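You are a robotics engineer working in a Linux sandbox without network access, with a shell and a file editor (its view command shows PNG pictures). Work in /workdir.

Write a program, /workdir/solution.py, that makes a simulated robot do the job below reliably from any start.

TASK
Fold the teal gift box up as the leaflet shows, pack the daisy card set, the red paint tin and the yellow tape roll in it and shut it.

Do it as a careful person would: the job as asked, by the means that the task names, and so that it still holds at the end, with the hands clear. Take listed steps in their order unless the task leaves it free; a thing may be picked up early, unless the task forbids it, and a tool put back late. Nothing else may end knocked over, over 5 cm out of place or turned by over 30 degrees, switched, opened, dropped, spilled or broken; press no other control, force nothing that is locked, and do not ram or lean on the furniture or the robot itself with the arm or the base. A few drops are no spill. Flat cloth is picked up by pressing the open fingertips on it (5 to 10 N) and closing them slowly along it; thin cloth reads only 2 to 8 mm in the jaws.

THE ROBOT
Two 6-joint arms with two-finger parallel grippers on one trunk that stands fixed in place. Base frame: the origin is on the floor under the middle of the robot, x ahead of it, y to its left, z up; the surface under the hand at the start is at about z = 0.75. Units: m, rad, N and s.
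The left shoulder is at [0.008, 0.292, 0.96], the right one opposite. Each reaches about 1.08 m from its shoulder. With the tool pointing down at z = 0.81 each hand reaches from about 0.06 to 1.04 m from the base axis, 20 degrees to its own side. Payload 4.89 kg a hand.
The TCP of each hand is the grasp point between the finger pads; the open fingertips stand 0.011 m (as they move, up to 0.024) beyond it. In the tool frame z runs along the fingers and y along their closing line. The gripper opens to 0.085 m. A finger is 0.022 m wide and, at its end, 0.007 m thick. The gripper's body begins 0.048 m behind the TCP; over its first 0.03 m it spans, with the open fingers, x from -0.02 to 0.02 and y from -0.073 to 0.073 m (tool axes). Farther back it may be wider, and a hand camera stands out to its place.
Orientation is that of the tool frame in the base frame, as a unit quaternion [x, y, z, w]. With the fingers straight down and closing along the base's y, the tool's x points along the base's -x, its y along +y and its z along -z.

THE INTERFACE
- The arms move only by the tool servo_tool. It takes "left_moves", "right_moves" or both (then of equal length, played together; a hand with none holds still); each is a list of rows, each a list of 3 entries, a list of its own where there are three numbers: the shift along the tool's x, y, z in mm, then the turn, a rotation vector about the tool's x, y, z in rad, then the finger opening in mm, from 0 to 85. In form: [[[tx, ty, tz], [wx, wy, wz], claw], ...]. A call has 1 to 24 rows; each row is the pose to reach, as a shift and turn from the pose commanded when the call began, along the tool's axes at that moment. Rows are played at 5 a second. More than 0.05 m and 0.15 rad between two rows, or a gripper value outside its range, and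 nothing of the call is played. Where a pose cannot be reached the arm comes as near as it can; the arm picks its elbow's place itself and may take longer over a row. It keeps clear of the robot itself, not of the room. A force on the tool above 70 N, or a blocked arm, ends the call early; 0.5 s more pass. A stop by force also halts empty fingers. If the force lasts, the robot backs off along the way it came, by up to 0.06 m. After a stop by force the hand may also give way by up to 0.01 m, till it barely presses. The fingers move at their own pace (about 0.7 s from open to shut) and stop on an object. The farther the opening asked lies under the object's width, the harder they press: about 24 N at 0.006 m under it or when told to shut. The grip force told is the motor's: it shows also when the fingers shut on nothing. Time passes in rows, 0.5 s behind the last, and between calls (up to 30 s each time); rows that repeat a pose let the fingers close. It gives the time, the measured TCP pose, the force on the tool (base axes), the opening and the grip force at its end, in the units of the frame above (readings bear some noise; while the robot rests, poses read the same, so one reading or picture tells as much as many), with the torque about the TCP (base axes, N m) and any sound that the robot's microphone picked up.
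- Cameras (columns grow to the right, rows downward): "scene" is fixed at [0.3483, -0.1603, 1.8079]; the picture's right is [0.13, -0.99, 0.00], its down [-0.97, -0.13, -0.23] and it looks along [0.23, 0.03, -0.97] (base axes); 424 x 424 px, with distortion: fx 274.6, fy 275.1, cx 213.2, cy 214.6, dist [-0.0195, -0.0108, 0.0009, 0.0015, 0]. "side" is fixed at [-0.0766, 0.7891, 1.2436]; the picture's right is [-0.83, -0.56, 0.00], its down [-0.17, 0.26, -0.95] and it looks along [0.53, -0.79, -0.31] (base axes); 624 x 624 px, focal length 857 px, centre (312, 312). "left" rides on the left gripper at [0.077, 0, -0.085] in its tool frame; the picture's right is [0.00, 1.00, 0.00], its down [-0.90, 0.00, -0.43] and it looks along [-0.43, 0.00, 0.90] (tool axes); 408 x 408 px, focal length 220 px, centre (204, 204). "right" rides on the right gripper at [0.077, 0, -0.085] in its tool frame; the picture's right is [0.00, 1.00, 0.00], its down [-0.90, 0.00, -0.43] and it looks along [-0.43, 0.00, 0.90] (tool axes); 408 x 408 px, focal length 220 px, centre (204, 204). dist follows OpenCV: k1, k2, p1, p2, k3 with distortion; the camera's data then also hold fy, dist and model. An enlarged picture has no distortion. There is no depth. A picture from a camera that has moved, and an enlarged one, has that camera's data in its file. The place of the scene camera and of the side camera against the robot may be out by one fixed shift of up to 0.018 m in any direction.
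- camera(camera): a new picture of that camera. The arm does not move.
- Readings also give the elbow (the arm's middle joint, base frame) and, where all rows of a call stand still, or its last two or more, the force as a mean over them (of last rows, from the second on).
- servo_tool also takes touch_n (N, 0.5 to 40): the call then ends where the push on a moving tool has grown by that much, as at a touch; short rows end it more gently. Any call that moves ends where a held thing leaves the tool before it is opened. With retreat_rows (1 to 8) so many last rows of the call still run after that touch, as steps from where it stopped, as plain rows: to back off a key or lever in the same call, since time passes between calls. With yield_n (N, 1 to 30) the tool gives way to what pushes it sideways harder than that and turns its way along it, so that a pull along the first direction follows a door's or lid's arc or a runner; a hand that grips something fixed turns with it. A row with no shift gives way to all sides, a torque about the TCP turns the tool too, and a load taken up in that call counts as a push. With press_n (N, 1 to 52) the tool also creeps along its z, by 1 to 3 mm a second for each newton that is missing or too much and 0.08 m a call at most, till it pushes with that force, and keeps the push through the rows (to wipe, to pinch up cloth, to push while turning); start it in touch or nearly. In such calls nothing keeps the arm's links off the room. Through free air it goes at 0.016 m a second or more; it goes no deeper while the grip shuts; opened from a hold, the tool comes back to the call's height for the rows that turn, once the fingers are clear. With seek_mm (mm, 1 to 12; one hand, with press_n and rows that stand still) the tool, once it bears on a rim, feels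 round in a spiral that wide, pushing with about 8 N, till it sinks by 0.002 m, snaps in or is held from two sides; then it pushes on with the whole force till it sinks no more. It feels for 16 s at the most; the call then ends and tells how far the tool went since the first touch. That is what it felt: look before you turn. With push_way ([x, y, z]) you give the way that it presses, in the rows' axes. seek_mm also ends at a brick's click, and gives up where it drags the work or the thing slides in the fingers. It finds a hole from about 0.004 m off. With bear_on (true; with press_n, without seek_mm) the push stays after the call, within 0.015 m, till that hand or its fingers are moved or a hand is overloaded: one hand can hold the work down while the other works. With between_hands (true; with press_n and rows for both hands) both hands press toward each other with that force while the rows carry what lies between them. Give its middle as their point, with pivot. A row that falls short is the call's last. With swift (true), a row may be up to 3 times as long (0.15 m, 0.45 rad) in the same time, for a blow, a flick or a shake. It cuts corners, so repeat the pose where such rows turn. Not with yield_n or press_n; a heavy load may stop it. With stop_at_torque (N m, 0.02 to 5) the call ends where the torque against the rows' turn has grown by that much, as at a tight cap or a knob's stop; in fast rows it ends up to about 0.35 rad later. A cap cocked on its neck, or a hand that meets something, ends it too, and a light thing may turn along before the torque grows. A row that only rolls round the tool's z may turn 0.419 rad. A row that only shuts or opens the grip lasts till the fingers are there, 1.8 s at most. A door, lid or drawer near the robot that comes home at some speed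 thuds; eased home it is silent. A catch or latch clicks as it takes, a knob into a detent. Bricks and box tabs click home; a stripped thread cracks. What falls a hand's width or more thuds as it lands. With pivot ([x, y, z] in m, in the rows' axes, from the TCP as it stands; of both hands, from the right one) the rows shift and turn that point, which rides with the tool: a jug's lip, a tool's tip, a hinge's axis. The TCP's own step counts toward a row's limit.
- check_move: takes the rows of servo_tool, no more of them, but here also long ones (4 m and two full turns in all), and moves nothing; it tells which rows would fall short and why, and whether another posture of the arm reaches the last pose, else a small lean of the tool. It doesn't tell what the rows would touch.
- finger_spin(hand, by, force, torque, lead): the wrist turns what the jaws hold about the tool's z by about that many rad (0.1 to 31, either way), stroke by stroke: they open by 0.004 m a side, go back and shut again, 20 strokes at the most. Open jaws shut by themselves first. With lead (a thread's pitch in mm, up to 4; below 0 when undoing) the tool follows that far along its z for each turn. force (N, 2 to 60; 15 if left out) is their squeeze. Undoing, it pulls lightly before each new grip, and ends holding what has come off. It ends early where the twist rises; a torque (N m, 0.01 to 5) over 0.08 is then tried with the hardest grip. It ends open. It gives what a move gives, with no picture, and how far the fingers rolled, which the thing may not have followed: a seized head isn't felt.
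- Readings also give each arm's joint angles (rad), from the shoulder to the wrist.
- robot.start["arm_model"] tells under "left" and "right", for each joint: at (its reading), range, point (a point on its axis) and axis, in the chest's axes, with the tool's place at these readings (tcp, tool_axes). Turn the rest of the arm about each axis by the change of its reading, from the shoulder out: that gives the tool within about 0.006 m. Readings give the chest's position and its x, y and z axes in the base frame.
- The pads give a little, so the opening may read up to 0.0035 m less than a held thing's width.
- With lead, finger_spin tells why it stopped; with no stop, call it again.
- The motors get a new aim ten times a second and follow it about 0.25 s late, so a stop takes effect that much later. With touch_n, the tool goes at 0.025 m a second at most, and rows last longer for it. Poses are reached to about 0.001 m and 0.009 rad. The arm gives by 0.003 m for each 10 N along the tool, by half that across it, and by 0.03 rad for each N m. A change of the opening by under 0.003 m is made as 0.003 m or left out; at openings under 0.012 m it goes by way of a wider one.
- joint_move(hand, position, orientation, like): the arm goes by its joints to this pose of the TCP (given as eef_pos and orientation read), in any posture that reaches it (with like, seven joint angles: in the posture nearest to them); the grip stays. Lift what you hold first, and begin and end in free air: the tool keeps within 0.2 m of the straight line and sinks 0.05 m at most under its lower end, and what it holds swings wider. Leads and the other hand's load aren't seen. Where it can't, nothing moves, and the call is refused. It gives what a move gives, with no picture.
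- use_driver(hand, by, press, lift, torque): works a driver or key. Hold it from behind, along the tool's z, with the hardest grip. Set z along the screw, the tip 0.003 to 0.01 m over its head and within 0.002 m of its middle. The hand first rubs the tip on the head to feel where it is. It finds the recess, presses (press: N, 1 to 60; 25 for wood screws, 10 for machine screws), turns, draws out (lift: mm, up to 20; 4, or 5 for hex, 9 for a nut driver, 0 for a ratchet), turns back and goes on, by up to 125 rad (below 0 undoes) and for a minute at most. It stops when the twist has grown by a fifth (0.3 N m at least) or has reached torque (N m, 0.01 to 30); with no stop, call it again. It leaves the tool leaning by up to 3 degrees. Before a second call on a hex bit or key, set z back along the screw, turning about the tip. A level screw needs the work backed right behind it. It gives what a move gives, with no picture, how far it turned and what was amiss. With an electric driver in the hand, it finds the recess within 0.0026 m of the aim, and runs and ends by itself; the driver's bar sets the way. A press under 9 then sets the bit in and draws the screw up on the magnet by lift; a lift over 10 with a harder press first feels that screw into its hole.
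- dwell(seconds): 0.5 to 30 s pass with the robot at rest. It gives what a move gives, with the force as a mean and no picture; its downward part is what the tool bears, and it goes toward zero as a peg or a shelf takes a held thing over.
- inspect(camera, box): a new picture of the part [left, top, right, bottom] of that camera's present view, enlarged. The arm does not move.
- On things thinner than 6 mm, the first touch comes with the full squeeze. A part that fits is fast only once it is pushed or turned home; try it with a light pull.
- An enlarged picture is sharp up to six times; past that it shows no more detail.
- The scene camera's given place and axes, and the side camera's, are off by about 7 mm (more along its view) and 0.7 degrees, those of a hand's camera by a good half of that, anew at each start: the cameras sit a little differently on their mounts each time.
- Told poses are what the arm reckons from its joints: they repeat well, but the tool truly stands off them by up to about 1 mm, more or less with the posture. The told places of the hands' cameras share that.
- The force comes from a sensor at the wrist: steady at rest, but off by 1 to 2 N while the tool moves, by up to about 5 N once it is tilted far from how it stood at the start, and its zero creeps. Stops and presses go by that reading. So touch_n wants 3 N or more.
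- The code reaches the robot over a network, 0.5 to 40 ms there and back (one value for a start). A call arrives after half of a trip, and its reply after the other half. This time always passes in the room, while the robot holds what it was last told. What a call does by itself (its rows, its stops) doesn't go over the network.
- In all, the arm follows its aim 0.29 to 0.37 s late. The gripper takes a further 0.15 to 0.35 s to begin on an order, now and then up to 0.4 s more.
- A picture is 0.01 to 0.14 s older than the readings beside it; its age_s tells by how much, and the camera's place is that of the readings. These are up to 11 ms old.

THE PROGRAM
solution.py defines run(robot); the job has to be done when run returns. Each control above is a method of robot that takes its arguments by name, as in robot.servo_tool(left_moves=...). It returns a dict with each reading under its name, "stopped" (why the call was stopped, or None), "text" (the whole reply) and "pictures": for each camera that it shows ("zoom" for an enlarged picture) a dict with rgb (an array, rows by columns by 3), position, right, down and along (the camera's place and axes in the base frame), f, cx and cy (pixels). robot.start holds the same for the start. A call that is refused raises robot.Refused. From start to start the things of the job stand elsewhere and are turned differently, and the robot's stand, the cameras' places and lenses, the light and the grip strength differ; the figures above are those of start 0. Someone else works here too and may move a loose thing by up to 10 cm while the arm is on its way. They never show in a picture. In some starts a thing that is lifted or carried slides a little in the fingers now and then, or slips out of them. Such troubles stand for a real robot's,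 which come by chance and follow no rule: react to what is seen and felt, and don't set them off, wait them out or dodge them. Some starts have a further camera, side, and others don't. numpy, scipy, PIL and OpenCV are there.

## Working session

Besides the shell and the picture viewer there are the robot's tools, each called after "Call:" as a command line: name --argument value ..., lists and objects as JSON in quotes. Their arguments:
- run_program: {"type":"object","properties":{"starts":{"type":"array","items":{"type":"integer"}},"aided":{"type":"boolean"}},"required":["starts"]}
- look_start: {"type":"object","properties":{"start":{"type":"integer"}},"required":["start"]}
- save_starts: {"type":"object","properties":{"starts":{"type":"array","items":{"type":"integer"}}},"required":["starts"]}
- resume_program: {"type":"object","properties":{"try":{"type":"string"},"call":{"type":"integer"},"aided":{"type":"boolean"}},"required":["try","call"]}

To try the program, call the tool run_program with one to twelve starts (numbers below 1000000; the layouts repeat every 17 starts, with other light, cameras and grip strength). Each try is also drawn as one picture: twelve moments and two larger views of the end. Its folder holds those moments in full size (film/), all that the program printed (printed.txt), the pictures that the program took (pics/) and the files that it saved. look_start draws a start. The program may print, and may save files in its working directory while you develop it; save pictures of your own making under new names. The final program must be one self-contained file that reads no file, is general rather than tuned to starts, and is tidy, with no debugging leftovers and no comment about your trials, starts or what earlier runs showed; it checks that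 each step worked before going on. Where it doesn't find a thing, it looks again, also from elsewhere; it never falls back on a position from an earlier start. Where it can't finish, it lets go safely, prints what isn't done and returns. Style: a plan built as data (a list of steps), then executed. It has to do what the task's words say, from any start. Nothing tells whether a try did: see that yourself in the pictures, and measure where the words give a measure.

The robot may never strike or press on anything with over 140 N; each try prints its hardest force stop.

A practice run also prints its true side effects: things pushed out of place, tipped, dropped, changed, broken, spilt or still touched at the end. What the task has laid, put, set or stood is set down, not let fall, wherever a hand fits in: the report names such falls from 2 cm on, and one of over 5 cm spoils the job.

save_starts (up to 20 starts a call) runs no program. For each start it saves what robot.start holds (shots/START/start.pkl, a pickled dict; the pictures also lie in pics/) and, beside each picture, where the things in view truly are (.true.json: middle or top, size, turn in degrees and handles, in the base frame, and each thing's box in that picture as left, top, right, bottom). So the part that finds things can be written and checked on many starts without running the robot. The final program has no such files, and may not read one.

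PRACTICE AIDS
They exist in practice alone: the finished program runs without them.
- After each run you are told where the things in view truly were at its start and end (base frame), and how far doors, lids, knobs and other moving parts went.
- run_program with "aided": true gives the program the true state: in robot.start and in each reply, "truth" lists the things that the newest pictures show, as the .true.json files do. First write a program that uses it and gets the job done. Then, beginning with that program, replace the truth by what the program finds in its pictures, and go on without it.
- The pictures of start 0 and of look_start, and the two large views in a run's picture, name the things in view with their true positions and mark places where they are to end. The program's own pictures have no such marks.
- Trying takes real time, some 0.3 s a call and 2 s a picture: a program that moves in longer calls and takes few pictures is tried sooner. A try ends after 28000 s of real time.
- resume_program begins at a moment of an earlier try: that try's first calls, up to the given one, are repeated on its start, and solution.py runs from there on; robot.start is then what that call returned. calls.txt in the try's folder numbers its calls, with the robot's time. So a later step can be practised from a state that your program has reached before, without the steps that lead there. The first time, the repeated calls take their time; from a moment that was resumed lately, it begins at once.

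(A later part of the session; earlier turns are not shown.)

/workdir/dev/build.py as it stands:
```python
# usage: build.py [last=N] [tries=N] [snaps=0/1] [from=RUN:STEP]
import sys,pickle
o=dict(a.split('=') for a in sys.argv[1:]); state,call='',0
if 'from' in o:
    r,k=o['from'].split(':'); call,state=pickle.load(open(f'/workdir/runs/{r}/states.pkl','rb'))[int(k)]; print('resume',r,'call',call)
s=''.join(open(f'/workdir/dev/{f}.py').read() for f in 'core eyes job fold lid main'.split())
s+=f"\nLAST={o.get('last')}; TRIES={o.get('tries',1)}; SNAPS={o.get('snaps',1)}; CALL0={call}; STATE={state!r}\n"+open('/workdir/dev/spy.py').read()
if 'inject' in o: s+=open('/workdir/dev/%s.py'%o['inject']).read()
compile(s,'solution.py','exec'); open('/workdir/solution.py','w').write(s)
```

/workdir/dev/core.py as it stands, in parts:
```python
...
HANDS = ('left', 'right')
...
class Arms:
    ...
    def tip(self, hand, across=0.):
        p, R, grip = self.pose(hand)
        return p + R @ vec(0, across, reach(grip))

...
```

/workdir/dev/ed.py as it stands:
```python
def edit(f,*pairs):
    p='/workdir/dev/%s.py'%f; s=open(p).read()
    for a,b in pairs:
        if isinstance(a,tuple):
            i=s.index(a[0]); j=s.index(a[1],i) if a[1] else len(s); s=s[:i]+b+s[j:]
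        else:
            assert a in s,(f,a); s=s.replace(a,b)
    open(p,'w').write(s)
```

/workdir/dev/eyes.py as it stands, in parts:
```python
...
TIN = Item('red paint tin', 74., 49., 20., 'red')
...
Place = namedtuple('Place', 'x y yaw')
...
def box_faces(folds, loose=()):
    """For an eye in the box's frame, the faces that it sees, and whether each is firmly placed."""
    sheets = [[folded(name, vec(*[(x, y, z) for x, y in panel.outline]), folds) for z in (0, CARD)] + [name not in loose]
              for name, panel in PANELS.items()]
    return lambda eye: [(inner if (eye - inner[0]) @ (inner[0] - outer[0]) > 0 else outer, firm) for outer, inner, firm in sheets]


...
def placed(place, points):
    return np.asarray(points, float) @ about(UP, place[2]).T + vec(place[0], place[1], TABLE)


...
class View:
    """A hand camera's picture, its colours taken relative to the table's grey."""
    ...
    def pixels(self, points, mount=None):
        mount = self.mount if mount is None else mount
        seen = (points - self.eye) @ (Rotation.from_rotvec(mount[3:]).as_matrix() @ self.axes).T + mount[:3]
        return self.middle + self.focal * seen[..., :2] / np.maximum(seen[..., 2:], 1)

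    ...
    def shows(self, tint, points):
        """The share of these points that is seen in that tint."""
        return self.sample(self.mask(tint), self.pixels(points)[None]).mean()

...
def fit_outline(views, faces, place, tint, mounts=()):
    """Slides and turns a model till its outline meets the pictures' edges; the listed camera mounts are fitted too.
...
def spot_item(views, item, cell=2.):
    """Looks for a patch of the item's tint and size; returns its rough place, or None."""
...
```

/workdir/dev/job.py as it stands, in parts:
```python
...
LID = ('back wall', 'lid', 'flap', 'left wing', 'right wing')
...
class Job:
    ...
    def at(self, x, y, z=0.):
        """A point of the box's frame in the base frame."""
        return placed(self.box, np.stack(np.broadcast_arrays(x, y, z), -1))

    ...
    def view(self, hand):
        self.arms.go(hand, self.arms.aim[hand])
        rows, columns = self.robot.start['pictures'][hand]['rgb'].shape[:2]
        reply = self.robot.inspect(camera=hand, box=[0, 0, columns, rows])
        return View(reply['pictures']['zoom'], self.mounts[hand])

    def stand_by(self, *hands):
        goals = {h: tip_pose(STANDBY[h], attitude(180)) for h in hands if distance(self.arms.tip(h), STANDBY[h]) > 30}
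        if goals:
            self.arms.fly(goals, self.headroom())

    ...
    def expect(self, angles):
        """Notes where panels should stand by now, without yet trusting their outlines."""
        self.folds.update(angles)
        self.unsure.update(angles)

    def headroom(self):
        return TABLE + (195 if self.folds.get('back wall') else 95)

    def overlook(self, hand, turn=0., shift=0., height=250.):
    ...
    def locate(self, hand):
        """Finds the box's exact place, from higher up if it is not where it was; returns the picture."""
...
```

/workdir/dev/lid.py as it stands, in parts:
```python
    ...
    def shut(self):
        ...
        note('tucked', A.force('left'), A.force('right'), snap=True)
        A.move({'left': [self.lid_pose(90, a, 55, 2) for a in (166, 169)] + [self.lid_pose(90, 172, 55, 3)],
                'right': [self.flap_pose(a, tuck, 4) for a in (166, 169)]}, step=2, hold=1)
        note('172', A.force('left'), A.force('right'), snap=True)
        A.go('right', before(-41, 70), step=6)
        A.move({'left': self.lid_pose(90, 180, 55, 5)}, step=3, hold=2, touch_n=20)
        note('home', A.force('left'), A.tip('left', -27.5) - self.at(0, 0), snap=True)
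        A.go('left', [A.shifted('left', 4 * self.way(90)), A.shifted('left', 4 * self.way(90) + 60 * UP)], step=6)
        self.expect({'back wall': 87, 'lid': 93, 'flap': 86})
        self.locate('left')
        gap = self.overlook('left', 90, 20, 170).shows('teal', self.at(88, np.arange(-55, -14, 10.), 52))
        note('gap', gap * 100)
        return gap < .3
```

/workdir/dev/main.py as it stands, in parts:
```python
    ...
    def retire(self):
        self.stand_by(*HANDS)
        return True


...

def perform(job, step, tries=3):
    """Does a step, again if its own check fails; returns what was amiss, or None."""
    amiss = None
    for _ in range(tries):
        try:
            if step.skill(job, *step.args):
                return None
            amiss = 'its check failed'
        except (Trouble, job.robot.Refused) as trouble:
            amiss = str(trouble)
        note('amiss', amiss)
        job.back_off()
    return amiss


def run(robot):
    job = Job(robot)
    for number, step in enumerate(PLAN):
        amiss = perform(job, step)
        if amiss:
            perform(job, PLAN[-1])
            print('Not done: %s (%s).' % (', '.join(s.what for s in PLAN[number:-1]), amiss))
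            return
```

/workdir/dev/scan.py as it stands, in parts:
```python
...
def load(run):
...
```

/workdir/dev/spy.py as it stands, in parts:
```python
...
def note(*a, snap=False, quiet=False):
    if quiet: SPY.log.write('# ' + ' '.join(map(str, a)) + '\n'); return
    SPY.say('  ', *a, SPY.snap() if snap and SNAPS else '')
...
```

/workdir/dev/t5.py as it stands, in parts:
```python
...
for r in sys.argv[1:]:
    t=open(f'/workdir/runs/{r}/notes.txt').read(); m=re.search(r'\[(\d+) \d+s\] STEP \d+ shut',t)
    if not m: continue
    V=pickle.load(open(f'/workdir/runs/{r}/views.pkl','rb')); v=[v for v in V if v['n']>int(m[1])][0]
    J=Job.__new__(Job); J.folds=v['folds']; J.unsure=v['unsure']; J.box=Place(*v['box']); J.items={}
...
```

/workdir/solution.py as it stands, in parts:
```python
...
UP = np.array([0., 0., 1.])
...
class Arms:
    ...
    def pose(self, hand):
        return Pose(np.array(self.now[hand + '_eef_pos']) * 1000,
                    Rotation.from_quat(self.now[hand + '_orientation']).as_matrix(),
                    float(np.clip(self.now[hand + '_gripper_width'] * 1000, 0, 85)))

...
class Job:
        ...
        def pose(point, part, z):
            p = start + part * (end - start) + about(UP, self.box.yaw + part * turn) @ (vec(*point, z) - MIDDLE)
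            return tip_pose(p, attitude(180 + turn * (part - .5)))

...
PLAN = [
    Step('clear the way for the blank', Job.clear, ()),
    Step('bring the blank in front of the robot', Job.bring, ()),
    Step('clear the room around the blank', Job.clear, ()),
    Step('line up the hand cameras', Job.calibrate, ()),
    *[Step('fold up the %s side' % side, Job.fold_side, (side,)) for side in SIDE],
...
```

Call:
resume_program --try "051_start1" --call 254 --aided true

```text
start 1: the program ran to its end; ended at 597 s after 62 calls; force stops 0; side effects: none; picture: runs/053_start1/film.png
truly, at the start (base frame, m): teal gift box middle [0.388, -0.232, 0.751], turned 147.0 degrees; daisy card set middle [0.602, 0.002, 0.759], turned -171.0 degrees; teal gift box inside top [0.387, -0.233, 0.753], turned 147.0 degrees; red paint tin middle [0.7, 0.017, 0.76], turned 66.0 degrees; yellow tape roll middle [0.699, -0.16, 0.759], turned 113.0 degrees; leaflet middle [0.808, -0.433, 0.883], turned -102.0 degrees; teal gift box left back ear middle [0.434, -0.365, 0.751], turned to 0.0 degrees (shut 90.0, open 0.0); teal gift box left lid wing middle [0.379, -0.433, 0.751], turned to 0.0 degrees (shut 90.0, open 0.0); teal gift box left side middle [0.481, -0.291, 0.751], turned to 0.0 degrees (shut 90.0, open 0.0); teal gift box inner wall middle [0.46, -0.12, 0.751], turned to 0.0 degrees (shut 90.0, open 0.0); teal gift box wall top middle [0.448, -0.139, 0.751], turned to -0.0 degrees (shut 90.0, open 0.0); teal gift box left front ear middle [0.529, -0.216, 0.751], turned to 0.0 degrees (shut 90.0, open 0.0); teal gift box back wall middle [0.341, -0.306, 0.751], turned to -0.0 degrees (shut 90.0, open 0.0); teal gift box lid middle [0.296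, -0.376, 0.751], turned to 0.0 degrees (shut 90.0, open 0.0); teal gift box front wall middle [0.436, -0.157, 0.751], turned to -0.0 degrees (shut 90.0, open 0.0); teal gift box right front ear middle [0.343, -0.097, 0.751], turned to 0.0 degrees (shut 90.0, open 0.0)
truly, at the end (base frame, m): teal gift box middle [0.562, 0.045, 0.752], turned 5.0 degrees; teal gift box inside top [0.562, 0.047, 0.753], turned 5.0 degrees; teal gift box right front ear middle [0.636, -0.015, 0.771], turned to 89.5 degrees (shut 90.0, open 0.0); teal gift box wall top middle [0.568, -0.021, 0.789], turned to 91.9 degrees (shut 90.0, open 0.0); teal gift box front wall middle [0.568, -0.024, 0.771], turned to 89.2 degrees (shut 90.0, open 0.0); teal gift box inner wall middle [0.568, -0.017, 0.771], turned to 87.0 degrees (shut 90.0, open 0.0); teal gift box right side middle [0.653, 0.053, 0.771], turned to 89.6 degrees (shut 90.0, open 0.0); teal gift box left front ear middle [0.5, -0.027, 0.771], turned to 89.5 degrees (shut 90.0, open 0.0); teal gift box right back ear middle [0.626, 0.12, 0.77], turned to 81.2 degrees (shut 90.0, open 0.0); teal gift box left side middle [0.471, 0.037, 0.771], turned to 89.6 degrees (shut 90.0, open 0.0); teal gift box left back ear middle [0.486, 0.107, 0.77], turned to 82.2 degrees (shut 90.0, open 0.0); teal gift box back wall middle [0.554, 0.133, 0.752], turned to -0.0 degrees (shut 90.0, open 0.0); teal gift box right lid wing middle [0.647, 0.227, 0.752], turned to 0.0 degrees (shut 90.0, open 0.0); teal gift box lid middle [0.547, 0.216, 0.752], turned to 0.0 degrees (shut 90.0, open 0.0); teal gift box left lid wing middle [0.446, 0.209, 0.752], turned to 0.0 degrees (shut 90.0, open 0.0); teal gift box lid flap middle [0.54, 0.294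, 0.752], turned to 0.0 degrees (shut 90.0, open 0.0)
truly, parts that move: teal gift box left back ear turns from 90 (shut) to 0 (open) degrees: 0 at the start, 0 to 82.3 on the way, 82.2 at the end; teal gift box left lid wing turns from 90 (shut) to 0 (open) degrees: 0 at the start, 0 to 0 on the way, 0 at the end; teal gift box left side turns from 90 (shut) to 0 (open) degrees: 0 at the start, 0 to 89.6 on the way, 89.6 at the end; teal gift box inner wall turns from 90 (shut) to 0 (open) degrees: 0 at the start, 0 to 121.9 on the way, 87 at the end; teal gift box wall top turns from 90 (shut) to 0 (open) degrees: -0 at the start, -0 to 93.8 on the way, 91.9 at the end; teal gift box left front ear turns from 90 (shut) to 0 (open) degrees: 0 at the start, 0 to 89.9 on the way, 89.5 at the end; teal gift box back wall turns from 90 (shut) to 0 (open) degrees: -0 at the start, -0.3 to -0 on the way, -0 at the end; teal gift box lid turns from 90 (shut) to 0 (open) degrees: 0 at the start, 0 to 0.2 on the way, 0 at the end
```

```bash
cd /workdir; cut -c1-170 runs/053_start1/notes.txt
```

```text
[254 0s] STEP 11 roll the inner wall over till its tabs click
[258 504s]    level [ 0.2 -2.3  2.6] FW=85 IW=84 LBE=82 LFE=88 LS=82 RBE=81 RFE=88 RS=80 WT=7 err[ 2.6 -0.8  0.9]
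[260 506s]    roll 33.7 [-0.5 -0.6  4.8] FW=88 IW=107 LBE=82 LFE=89 LS=82 RBE=81 RFE=89 RS=80 WT=10 err[ 2.6 -0.8  0.9]
[262 508s]    roll 26.9 [-1.8  3.4 14.8] FW=90 IW=116 LBE=82 LFE=90 LS=82 RBE=81 RFE=89 RS=81 WT=17 err[ 2.6 -0.8  0.9]
[264 509s]    roll 22.8 [-4.6 18.  17.7] FW=89 IW=117 LBE=82 LFE=89 LS=83 RBE=81 RFE=89 RS=83 WT=29 err[ 2.6 -0.6  0.9]
[266 513s]    rolled 9.2 [-0.4  3.1  3.5] FW=91 IW=122 LBE=82 LFE=90 LS=86 RBE=81 RFE=90 RS=86 WT=57 err[ 2.6 -0.2  0.7]
[276 530s]    amiss its check failed 
[284 546s]    share left 91 
[284 546s]    located [566.4  46.1   5.1] IW=71 LBE=82 LS=85 RBE=81 RFE=83 RS=85 WT=33 err[-0.1  1.1  0.3] 
[291 559s]    share right 80 
[291 559s]    located [568.1  44.7   5.3] FW=52 IW=71 LBE=82 LFE=83 LS=85 RBE=81 RFE=83 RS=85 WT=33 err[ 1.5 -0.3  0.4] 
[294 568s]    level [ 0.  -5.6  1.9] FW=82 IW=71 LBE=82 LFE=88 LS=83 RBE=81 RFE=88 RS=83 WT=33 err[ 1.7 -0.3  0.4]
[296 570s]    roll 33.7 [ 0.9 -2.8  2.3] FW=84 IW=82 LBE=82 LFE=88 LS=83 RBE=81 RFE=88 RS=83 WT=38 err[ 1.7 -0.3  0.4]
[297 572s]    TEXT stopped in row 6 (right hand): the held thing left the tool; the commanded pose is now the measured one
[299 573s]    roll 25.2 [-0.9  0.9  3.6] FW=88 IW=103 LBE=82 LFE=89 LS=85 RBE=81 RFE=89 RS=85 WT=44 err[ 1.7 -0.3  0.4]
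[301 575s]    roll 11.9 [-1.   5.1  2.8] FW=90 IW=120 LBE=82 LFE=90 LS=86 RBE=81 RFE=90 RS=86 WT=53 err[ 1.7 -0.3  0.4]
[303 578s]    rolled 9.2 [-1.6  3.2  1. ] FW=91 IW=121 LBE=82 LFE=90 LS=87 RBE=81 RFE=90 RS=87 WT=58 err[ 1.7 -0.3  0.4]
[310 589s]    pressed 9.2 [ 4.8 -1.8 51.4] [ 75.3 -61.   44.2] FW=90 IW=115 LBE=82 LFE=90 LS=87 RBE=81 RFE=90 RS=87 WT=65 err[1.1 0.9 0.1]
[311 591s]    TEXT heard: click, click
[312 591s]    opened 13.3 [ 6.8  0.1 48.8] [ 75.2 -59.8  40.9] FW=90 IW=87 LBE=82 LFE=90 LS=90 RBE=81 RFE=90 RS=90 WT=94 err[1.1 0.9 0.1]
```

```bash
cd /workdir
cat > dev/inj2.py <<'E'

_fp=Job.flap_pose
Job.flap_pose=lambda self,lid,flap,press=0.: _fp(self,lid,flap if self.folds.get('lid') else min(flap,62),press if self.folds.get('lid') else 0)
E
python3 dev/build.py from=051_start8:21 tries=3 inject=inj2
```

```text
resume 051_start8 call 324
```

Call:
resume_program --try "051_start8" --call 324 --aided true

```text
start 8: the program ran to its end; ended at 865 s after 101 calls; force stops 0; side effects: none; picture: runs/054_start8/film.png
truly, at the start (base frame, m): teal gift box middle [0.67, -0.156, 0.751], turned -78.0 degrees; daisy card set middle [0.43, -0.248, 0.759], turned 90.0 degrees; teal gift box inside top [0.671, -0.155, 0.753], turned -78.0 degrees; red paint tin middle [0.669, 0.002, 0.76], turned 12.0 degrees; yellow tape roll middle [0.315, -0.401, 0.759], turned 11.0 degrees; teal gift box left side middle [0.646, -0.047, 0.751], turned to 0.0 degrees (shut 90.0, open 0.0); teal gift box left back ear middle [0.732, -0.029, 0.751], turned to 0.0 degrees (shut 90.0, open 0.0); teal gift box left front ear middle [0.559, -0.067, 0.751], turned to 0.0 degrees (shut 90.0, open 0.0); teal gift box left lid wing middle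 [0.818, -0.02, 0.751], turned to 0.0 degrees (shut 90.0, open 0.0); teal gift box back wall middle [0.756, -0.137, 0.751], turned to -0.0 degrees (shut 90.0, open 0.0); teal gift box front wall middle [0.583, -0.174, 0.751], turned to -0.0 degrees (shut 90.0, open 0.0); teal gift box wall top middle [0.562, -0.179, 0.751], turned to -0.0 degrees (shut 90.0, open 0.0); teal gift box inner wall middle [0.54, -0.184, 0.751], turned to 0.0 degrees (shut 90.0, open 0.0); teal gift box lid middle [0.837, -0.119, 0.751], turned to 0.0 degrees (shut 90.0, open 0.0); teal gift box right front ear middle [0.606, -0.282, 0.751], turned to 0.0 degrees (shut 90.0, open 0.0); teal gift box lid flap middle [0.914, -0.102, 0.751], turned to 0.0 degrees (shut 90.0, open 0.0)
truly, at the end (base frame, m): teal gift box middle [0.582, 0.031, 0.751], turned 0.0 degrees; daisy card set middle [0.54, 0.029, 0.762], turned 90.0 degrees; teal gift box inside top [0.582, 0.032, 0.753], turned 0.0 degrees; red paint tin middle [0.618, 0.058, 0.763], turned 0.0 degrees; teal gift box left back ear middle [0.513, 0.097, 0.771], turned to 89.2 degrees (shut 90.0, open 0.0); leaflet middle [0.782, -0.545, 0.883], turned -98.0 degrees; teal gift box back wall middle [0.583, 0.101, 0.771], turned to 86.7 degrees (shut 90.0, open 0.0); teal gift box right back ear middle [0.653, 0.096, 0.771], turned to 89.2 degrees (shut 90.0, open 0.0); teal gift box lid middle [0.582, 0.038, 0.788], turned to 94.2 degrees (shut 90.0, open 0.0); teal gift box left lid wing middle [0.497, 0.036, 0.774], turned to 99.0 degrees (shut 90.0, open 0.0); teal gift box left side middle [0.49, 0.031, 0.771], turned to 89.3 degrees (shut 90.0, open 0.0)
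truly, parts that move: teal gift box left side turns from 90 (shut) to 0 (open) degrees: 0 at the start, 0 to 161.5 on the way, 89.3 at the end; teal gift box left back ear turns from 90 (shut) to 0 (open) degrees: 0 at the start, -78.9 to 154.2 on the way, 89.2 at the end; teal gift box left front ear turns from 90 (shut) to 0 (open) degrees: 0 at the start, -78.9 to 155.2 on the way, 89.5 at the end; teal gift box left lid wing turns from 90 (shut) to 0 (open) degrees: 0 at the start, -0.1 to 171.6 on the way, 99 at the end; teal gift box back wall turns from 90 (shut) to 0 (open) degrees: -0 at the start, -0.4 to 90.7 on the way, 86.7 at the end; teal gift box front wall turns from 90 (shut) to 0 (open) degrees: -0 at the start, -0 to 90.8 on the way, 89.2 at the end; teal gift box wall top turns from 90 (shut) to 0 (open) degrees: -0 at the start, -0.1 to 94.1 on the way, 89.8 at the end; teal gift box inner wall turns from 90 (shut) to 0 (open) degrees: 0 at the start, 0 to 123.3 on the way, 89.1 at the end
```

```bash
cd /workdir; grep -v share runs/054_start8/notes.txt | sed -E 's/ (LBE|LFE|LS|RBE|RFE|RS|FW|IW|WT)=[0-9]*//g' | cut -c1-170
```

```text
[324 0s] STEP 21 pack the yellow tape roll
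[328 681s]    see yellow True [ 314.4 -401.7    0. ] err[ -0.6  -0.7 -11. ] 
[337 698s]    see yellow True [ 354.6 -402.3    0. ] err[-1.4 -0.3 -7. ] 
[345 716s]    set -0.0 43.2 18.0 
[352 730s]    located [582.   41.7  -0.6] BW=39 L=2 LF=48 LLW=101 RLW=101 err[-0.2 -0.6  0.2] 
[352 730s]    see yellow True [619.   17.1 -90. ] err[  0.    1.1 -17. ] 
[352 730s] STEP 22 see that all three lie in the box
[355 733s]    located [582.   41.6  -0.6] BW=39 L=2 LF=48 LLW=101 RLW=101 err[-0.2 -0.6  0.3] 
[355 733s]    see pastel True [539.5  40.7 -90.4] err[-0.5  0.7  0.6] 
[355 733s]    see red True [617.4  69.2  -0.5] err[-0.6  1.2  0.5] 
[355 733s]    see yellow True [619.1  17.2 -90. ] err[  0.1   1.2 -17. ] 
[355 733s] STEP 23 shut the lid
[358 736s]    located [582.1  41.7  -0.6] BW=39 L=2 LF=48 LLW=101 RLW=101 err[-0.1 -0.5  0.3] 
[370 762s]    162 [-0.4  0.2  2.4] BW=91 L=66 LF=48 LLW=101 RLW=101 err[-0.   5.3  0.2]
[373 766s]    tucked [-0.5  2.6  2. ] [ 3.  -5.  -0.2] BW=90 L=67 LF=84 LLW=101 err[-0.3  4.6 -0.2]
[375 770s]    172 [-2.5  4.8  7.8] [ 3.2 -4.5 -1.4] BW=88 L=79 LF=77 LLW=101 err[-0.3  4.6 -0.2]
[376 771s]    TEXT stopped in row 4 (left hand): the held thing left the tool; the commanded pose is now the measured one
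[379 774s]    home [-1.4  0.8  9. ] [-0.2 13.3 42.8] BW=91 L=85 LF=35 LLW=101 RLW=101 err[-0.3 10.  -0.2]
[385 788s]    located [537.4  34.2  -1.4] BW=52 L=48 LF=38 LLW=101 RLW=101 err[-45.    2.   -1.1] 
[388 794s]    gap 100.0 
[388 794s]    amiss its check failed 
[395 805s]    located [576.6  32.5   0.2] BW=52 L=48 LF=38 LLW=101 RLW=101 err[-5.6  0.6  0.9] 
[406 831s]    162 [0.4 1.2 4. ] BW=90 L=66 LF=38 LLW=99 RLW=99 err[-5.4  4.4  1. ]
[409 835s]    tucked [-0.3  5.1  5.3] [ 2.2 -9.4  0.6] BW=84 L=79 LF=98 LLW=99 err[-5.5  4.4  1.1]
[411 839s]    172 [-2.8  3.   9.1] [ 1.8 -5.9  9. ] BW=85 L=84 LF=98 LLW=99 err[-5.9  2.4  0.6]
[414 843s]    home [0.  1.7 7.3] [ 0.  14.9 41.3] BW=87 L=94 LF=86 LLW=99 RLW=99 err[-5.9  2.5  0.5]
[415 844s]    TEXT stopped in row 4 (left hand): the held thing left the tool; the commanded pose is now the measured one
[420 856s]    located [581.9  29.3  -0.1] BW=87 L=94 LF=85 LLW=99 RLW=99 err[-0.5 -1.4  0.2] 
[423 861s]    gap 0.0 
[423 861s] STEP 24 take the hands clear
[425 865s]    end BW=87 L=94 LLW=99 err[-0.5 -1.5  0.1]
```

```bash
cd /workdir; python3 - <<'E'
import sys,pickle
exec(''.join(open(f'/workdir/dev/{f}.py').read() for f in 'core eyes job'.split()))
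V={v['n']:v for v in pickle.load(open('runs/054_start8/views.pkl','rb'))}
print(list(V))
tiles=[]
for n,box in ((388,V[385]['box']),(423,V[420]['box']),(395,None)):
    v=V[n]; view=View(v['pic'],v['mount']); im=cv2.resize(v['pic']['rgb'][...,::-1].copy(),None,fx=2,fy=2)
    if box:
        for p in view.pixels(placed(box,[(88,y,52) for y in range(-55,-14,10)])): cv2.circle(im,tuple(np.int32(p*2)),2,(0,0,255),-1)
    tiles.append(im[100:700,150:650])
cv2.imwrite('/tmp/m.png',np.hstack(tiles))
v=V[395]; view=View(v['pic'],v['mount'])
for n in (385,395):
  v=V[n]; view=View(v['pic'],v['mount'])
  for f in ((52,48,38),(45,40,40),(60,55,50),(39,0,48)):
    folds=dict(v['folds']); folds.update(dict(zip(('back wall','lid','flap'),f)))
    print(n,f,fit_outline([view],box_faces(folds,v['unsure']),Place(*V[385]['box']),'teal'))
E
```

```text
[328, 337, 352, 355, 358, 385, 388, 395, 420, 423]
385 (52, 48, 38) (Place(x=np.float64(581.9770279151501), y=np.float64(33.26086979692549), yaw=np.float64(-0.28509343392602204)), np.float64(0.9253731343283582))
385 (45, 40, 40) (Place(x=np.float64(582.0355090213254), y=np.float64(33.53109747082134), yaw=np.float64(0.1935561004105466)), np.float64(0.5652173913043478))
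385 (60, 55, 50) (Place(x=np.float64(581.9987821097118), y=np.float64(41.63760164510066), yaw=np.float64(-0.5796618222860275)), 0.0)
385 (39, 0, 48) (Place(x=np.float64(595.1555214596463), y=np.float64(33.09830987698188), yaw=np.float64(0.14238300110679347)), np.float64(0.4563758389261745))
395 (52, 48, 38) (Place(x=np.float64(584.6551986343745), y=np.float64(33.4674284384444), yaw=np.float64(0.2584729420864278)), np.float64(0.9074074074074074))
395 (45, 40, 40) (Place(x=np.float64(576.6680846901037), y=np.float64(33.68964549784252), yaw=np.float64(0.1997960051080554)), np.float64(0.6268656716417911))
395 (60, 55, 50) (Place(x=np.float64(581.9987821097118), y=np.float64(41.63760164510066), yaw=np.float64(-0.5796618222860275)), 0.0)
395 (39, 0, 48) (Place(x=np.float64(576.4348379072662), y=np.float64(32.845255438650106), yaw=np.float64(0.15386881115918527)), np.float64(0.5333333333333333))
```

View /tmp/m.png

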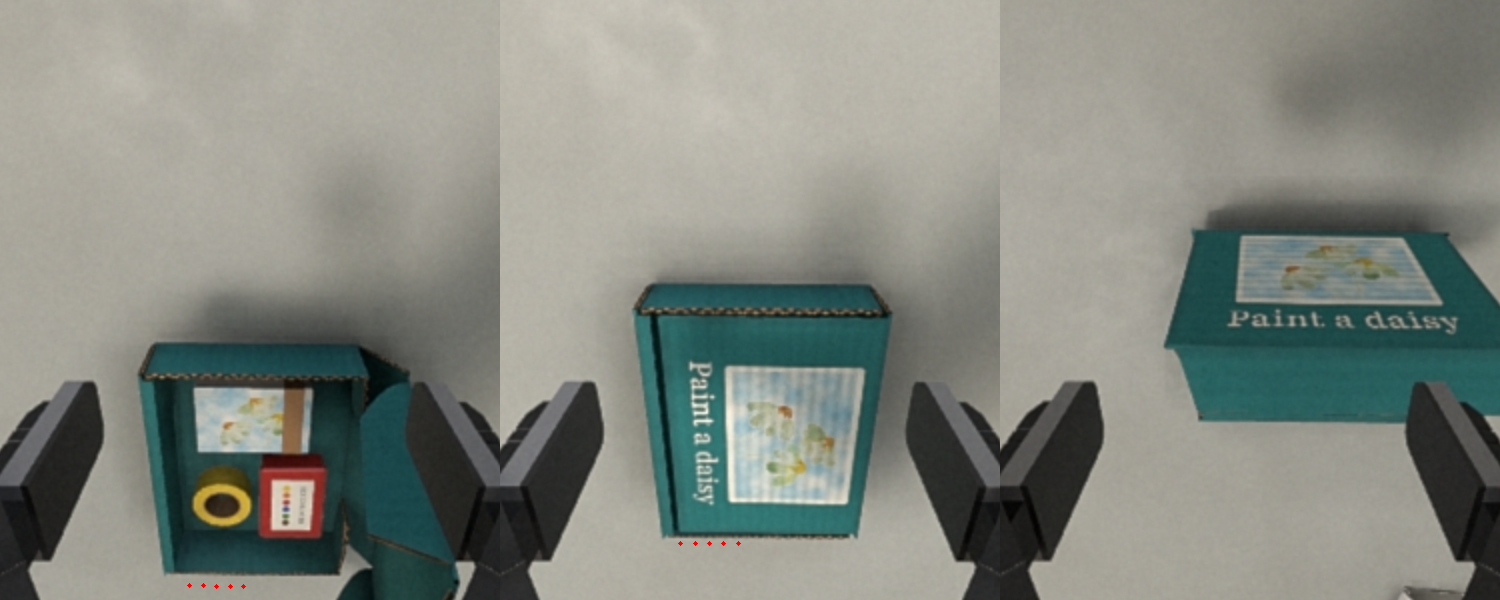

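```bash
cd /workdir; python3 - <<'E'
import sys,pickle,re
exec(''.join(open(f'/workdir/dev/{f}.py').read() for f in 'core eyes job'.split()))
for r in '054_start8 051_start8 051_start3 051_start0 051_start2 051_start4 050_start11 050_start12 050_start16'.split():
    V=pickle.load(open(f'runs/{r}/views.pkl','rb')); t=open(f'runs/{r}/notes.txt').read()
    for n in map(int,re.findall(r'\[(\d+) \d+s\]\s+gap',t)):
        i=[v['n'] for v in V].index(n); v=V[i]; view=View(v['pic'],v['mount']); m=box_faces(v['folds'],v['unsure'])
        b0=Place(*V[i-1]['box']); out=[]
        for b in (b0,b0._replace(y=b0.y-6)):
            p,s=fit_outline([view],m,b,'teal'); p,s=fit_outline([view],m,p,'teal')
            pts=placed(p,[(88,y,52) for y in range(-55,-14,10)])
            out.append((np.round(np.array(p)-b0,1).tolist(),round(float(s),2),float(view.shows('teal',pts)),float(view.shows('table',pts))))
        print(r,n,out)
E
```

```text
054_start8 388 [([0.2, -9.7, 0.0], 0.81, 0.0, 1.0), ([0.1, -9.4, 0.2], 0.79, 0.0, 1.0)]
054_start8 423 [([5.7, -2.6, -0.5], 0.76, 0.0, 1.0), ([5.7, -2.6, -0.5], 0.77, 0.0, 1.0)]
051_start8 443 [([-0.6, -4.1, -0.0], 0.73, 0.0, 1.0), ([-0.5, -4.1, -0.0], 0.77, 0.0, 1.0)]
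051_start3 403 [([-0.4, -3.8, -0.3], 0.71, 0.0, 1.0), ([-0.4, -3.9, -0.3], 0.72, 0.0, 1.0)]
051_start0 377 [([-0.2, -8.2, -0.2], 0.78, 0.0, 1.0), ([-0.2, -8.1, -0.2], 0.81, 0.0, 1.0)]
051_start2 394 [([-0.6, -3.5, -0.0], 0.72, 0.0, 1.0), ([-0.5, -3.5, -0.0], 0.72, 0.0, 1.0)]
051_start4 404 [([-0.9, -4.4, -0.6], 0.75, 0.0, 1.0), ([-0.9, -4.5, -0.6], 0.7, 0.0, 1.0)]
050_start11 377 [([1.3, -3.1, 0.1], 0.66, 0.0, 1.0), ([1.3, -3.1, 0.1], 0.65, 0.0, 1.0)]
050_start12 367 [([-2.6, -7.9, 0.3], 0.61, 0.0, 1.0), ([-2.5, -7.8, 0.4], 0.67, 0.0, 1.0)]
050_start16 396 [([-1.5, -3.0, -0.7], 0.61, 0.0, 1.0), ([-1.6, -3.0, -0.6], 0.6, 0.0, 1.0)]
```

```bash
cd /workdir; python3 - <<'E'
import pickle,glob
for n in range(17):
    S=pickle.load(open(f'shots/{n}/start.pkl','rb'))
    print(n,{k:(v['rgb'].shape[:2],round(v['f'])) for k,v in S['pictures'].items()})
E
python3 - <<'E'
import sys; sys.path.insert(0,'/workdir/dev')
from ed import edit
edit('lid',(("        self.expect({'back wall': 87",None),'''        view = self.overlook('left', 90, 20, 170)
        sprung_open = spot_item([view], TIN)
        self.expect(dict(zip(LID, (52, 48, 40) if sprung_open else (87, 93, 86))))
        self.locate('left')
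        above_far_side = self.at(88, np.arange(-55, -14, 10.), 52)
        note('gap', view.shows('teal', above_far_side) * 100, sprung_open)
        return not sprung_open and view.shows('teal', above_far_side) < .3
'''))
edit('main',(("def perform(","def run("),'''def attempt(job, skill, *args):
    """Returns what was amiss, or None."""
    try:
        return None if skill(job, *args) else 'its check failed'
    except Exception as trouble:
        return str(trouble) or type(trouble).__name__


def perform(job, step, tries=3):
    """Does a step, and after letting go does it again if its own check fails; returns what stayed amiss, or None."""
    for _ in range(tries):
        amiss = attempt(job, step.skill, *step.args)
        if not amiss:
            break
        note('amiss', amiss)
        attempt(job, Job.back_off)
    return amiss


'''),
("""        self.stand_by(*HANDS)
        return True""","""        self.stand_by(*HANDS)
        return all(self.arms.tip(hand)[2] > self.headroom() for hand in HANDS)"""))
import pickle,re
exec(''.join(open(f'/workdir/dev/{f}.py').read() for f in 'core eyes job'.split()))
for r in '054_start8 051_start8 051_start3 051_start0 051_start2 051_start4 050_start11 050_start12 050_start16'.split():
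    V=pickle.load(open(f'runs/{r}/views.pkl','rb')); t=open(f'runs/{r}/notes.txt').read()
    for n in map(int,re.findall(r'\[(\d+) \d+s\]\s+gap',t)):
        v=[v for v in V if v['n']==n][0]; print(r,n,spot_item([View(v['pic'],v['mount'])],TIN))
E
```

```text
0 {'scene': ((424, 424), 275), 'right': ((408, 408), 220), 'left': ((408, 408), 220), 'side': ((624, 624), 857)}
1 {'scene': ((424, 424), 455), 'right': ((408, 408), 220), 'left': ((408, 408), 220), 'side': ((624, 624), 670)}
2 {'scene': ((424, 424), 327), 'right': ((408, 408), 220), 'left': ((408, 408), 220), 'side': ((624, 624), 606)}
3 {'scene': ((424, 424), 440), 'right': ((408, 408), 220), 'left': ((408, 408), 220), 'side': ((624, 624), 772)}
4 {'scene': ((424, 424), 495), 'right': ((408, 408), 220), 'left': ((408, 408), 220), 'side': ((624, 624), 831)}
5 {'scene': ((424, 424), 374), 'right': ((408, 408), 220), 'left': ((408, 408), 220), 'side': ((624, 624), 857)}
6 {'scene': ((424, 424), 338), 'right': ((408, 408), 220), 'left': ((408, 408), 220), 'side': ((624, 624), 728)}
7 {'scene': ((424, 424), 262), 'right': ((408, 408), 220), 'left': ((408, 408), 220), 'side': ((624, 624), 773)}
8 {'scene': ((424, 424), 365), 'right': ((408, 408), 220), 'left': ((408, 408), 220), 'side': ((624, 624), 555)}
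9 {'scene': ((424, 424), 505), 'right': ((408, 408), 220), 'left': ((408, 408), 220), 'side': ((624, 624), 618)}
10 {'scene': ((424, 424), 329), 'right': ((408, 408), 220), 'left': ((408, 408), 220), 'side': ((624, 624), 600)}
11 {'scene': ((424, 424), 432), 'right': ((408, 408), 220), 'left': ((408, 408), 220), 'side': ((624, 624), 769)}
12 {'scene': ((424, 424), 450), 'right': ((408, 408), 220), 'left': ((408, 408), 220), 'side': ((624, 624), 625)}
13 {'scene': ((424, 424), 496), 'right': ((408, 408), 220), 'left': ((408, 408), 220), 'side': ((624, 624), 857)}
14 {'scene': ((424, 424), 294), 'right': ((408, 408), 220), 'left': ((408, 408), 220), 'side': ((624, 624), 638)}
15 {'scene': ((424, 424), 478), 'right': ((408, 408), 220), 'left': ((408, 408), 220), 'side': ((624, 624), 568)}
16 {'scene': ((424, 424), 301), 'right': ((408, 408), 220), 'left': ((408, 408), 220), 'side': ((624, 624), 557)}
054_start8 388 Place(x=np.float64(614.0), y=np.float64(62.0), yaw=0.0)
054_start8 423 None
051_start8 443 None
051_start3 403 None
051_start0 377 None
051_start2 394 None
051_start4 404 None
050_start11 377 None
050_start12 367 None
050_start16 396 None
```

```bash
cd /workdir; python3 - <<'E'
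import sys; sys.path.insert(0,'/workdir/dev')
from ed import edit
edit('core',("""import re
import numpy as np
import cv2
from collections import namedtuple
from scipy""",'''"""Folds the teal gift box, packs the card set, the paint tin and the tape roll in it, and shuts it.

Lengths are in mm and angles in degrees. PLAN, at the end of the file, lists the steps; each returns whether it worked.
"""
import re
from collections import namedtuple

import cv2
import numpy as np
from scipy'''),
("""HANDS = ('left', 'right')
UP""","""# ---------------------------------------------------------------- moving

HANDS = ('left', 'right')
UP"""),
("""CARD = 3.0
PAD = 4.5
STIFFNESS = 1.85
""","""PAD = 4.5  # thickness of a fingertip
STIFFNESS = 1.85  # of an arm, in N per mm
"""),
("""            off = self.pose(hand).p - self.aim[hand].p
            note('drift', hand, off,""","""            note('drift', hand, self.pose(hand).p - self.aim[hand].p,"""),
("if np.linalg.norm(off) > 1.5:","if np.linalg.norm(self.pose(hand).p - self.aim[hand].p) > 1.5:"))
edit('eyes',("TABLE = 750.\n","TABLE = 750.\nCARD = 3.  # thickness of the box's card\n"))
edit('job',("ELBOW_ROOM = 290.\nSQUEEZE = 5.\n","ELBOW_ROOM = 290.  # a hand that points down cannot come nearer to its shoulder\nSQUEEZE = 5.  # how far under an item's width the fingers are sent\n"))
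E
cat > dev/final.py <<'E'
s=''.join(open(f'/workdir/dev/{f}.py').read() for f in 'core eyes job fold lid main'.split())
s=''.join(l for l in s.splitlines(True) if not l.lstrip().startswith('note('))
compile(s,'solution.py','exec'); assert 'note(' not in s and 'SPY' not in s
open('/workdir/solution.py','w').write(s); print(len(s.splitlines()),'lines; longest',max(map(len,s.splitlines())))
E
python3 dev/final.py; python3 -m pyflakes solution.py 2>&1 | head; tail -75 solution.py; python3 -c "print([(n,n%17) for n in range(1003,1015)])"
```

```text
1167 lines; longest 139
python3.13: No module named pyflakes
        self.expect(dict(zip(LID, (52, 48, 40) if sprung_open else (87, 93, 86))))
        self.locate('left')
        above_far_side = self.at(88, np.arange(-55, -14, 10.), 52)
        return not sprung_open and view.shows('teal', above_far_side) < .3

    def back_off(self):
        """Sets down what is carried, opens both hands and takes them straight up."""
        A = self.arms
        for hand in sorted(HANDS, key=lambda h: h in A.pressing):
            A.ease(hand)
            room = 14 if hand in self.loaded else 50
            if hand in self.loaded:
                self.loaded.remove(hand)
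                A.feel(hand, (TABLE - A.tip(hand)[2]) * UP, step=5)
            A.aim[hand] = A.pose(hand)
            A.move({hand: A.aim[hand]._replace(grip=min(85, A.aim[hand].grip + room))}, hold=4)
            A.move({hand: A.shifted(hand, max(0, TABLE + 120 - A.tip(hand)[2]) * UP)}, step=12)

    def retire(self):
        self.stand_by(*HANDS)
        return all(self.arms.tip(hand)[2] > self.headroom() for hand in HANDS)


# ---------------------------------------------------------------- the plan

Step = namedtuple('Step', 'what skill args')
PLAN = [
    Step('clear the way for the blank', Job.clear, ()),
    Step('bring the blank in front of the robot', Job.bring, ()),
    Step('clear the room around the blank', Job.clear, ()),
    Step('line up the hand cameras', Job.calibrate, ()),
    *[Step('fold up the %s side' % side, Job.fold_side, (side,)) for side in SIDE],
    *[Step('fold in the %s %s ear' % (side, end), Job.fold_ear, (side, end)) for end in ('back', 'front') for side in SIDE],
    Step('raise the front wall', Job.raise_front, ()),
    Step('roll the inner wall over till its tabs click', Job.roll_front, ()),
    Step('move the tray into reach', Job.shift_tray, ()),
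    Step('raise the back wall', Job.raise_back, ()),
    Step('bend the left wing', Job.bend, ('left wing', 120)),
    Step('fold in the left wing', Job.squeeze, ('left wing',)),
    Step('bend the right wing', Job.bend, ('right wing', 120)),
    Step('fold in the right wing', Job.squeeze, ('right wing',)),
    Step('fold in the flap', Job.bend, ('flap', 97)),
    *[Step('pack the ' + item.name, Job.pack, (item,)) for item in ITEMS],
    Step('see that all three lie in the box', Job.check_contents, ()),
    Step('shut the lid', Job.shut, ()),
    Step('take the hands clear', Job.retire, ()),
]


def attempt(job, skill, *args):
    """Returns what was amiss, or None."""
    try:
        return None if skill(job, *args) else 'its check failed'
    except Exception as trouble:
        return str(trouble) or type(trouble).__name__


def perform(job, step, tries=3):
    """Does a step, and after letting go does it again if its own check fails; returns what stayed amiss, or None."""
    for _ in range(tries):
        amiss = attempt(job, step.skill, *step.args)
        if not amiss:
            break
        attempt(job, Job.back_off)
    return amiss


def run(robot):
    job = Job(robot)
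    for number, step in enumerate(PLAN):
        amiss = perform(job, step)
        if amiss:
            perform(job, PLAN[-1])
            print('Not done: %s (%s).' % (', '.join(s.what for s in PLAN[number:-1]), amiss))
            return
[(1003, 0), (1004, 1), (1005, 2), (1006, 3), (1007, 4), (1008, 5), (1009, 6), (1010, 7), (1011, 8), (1012, 9), (1013, 10), (1014, 11)]
```

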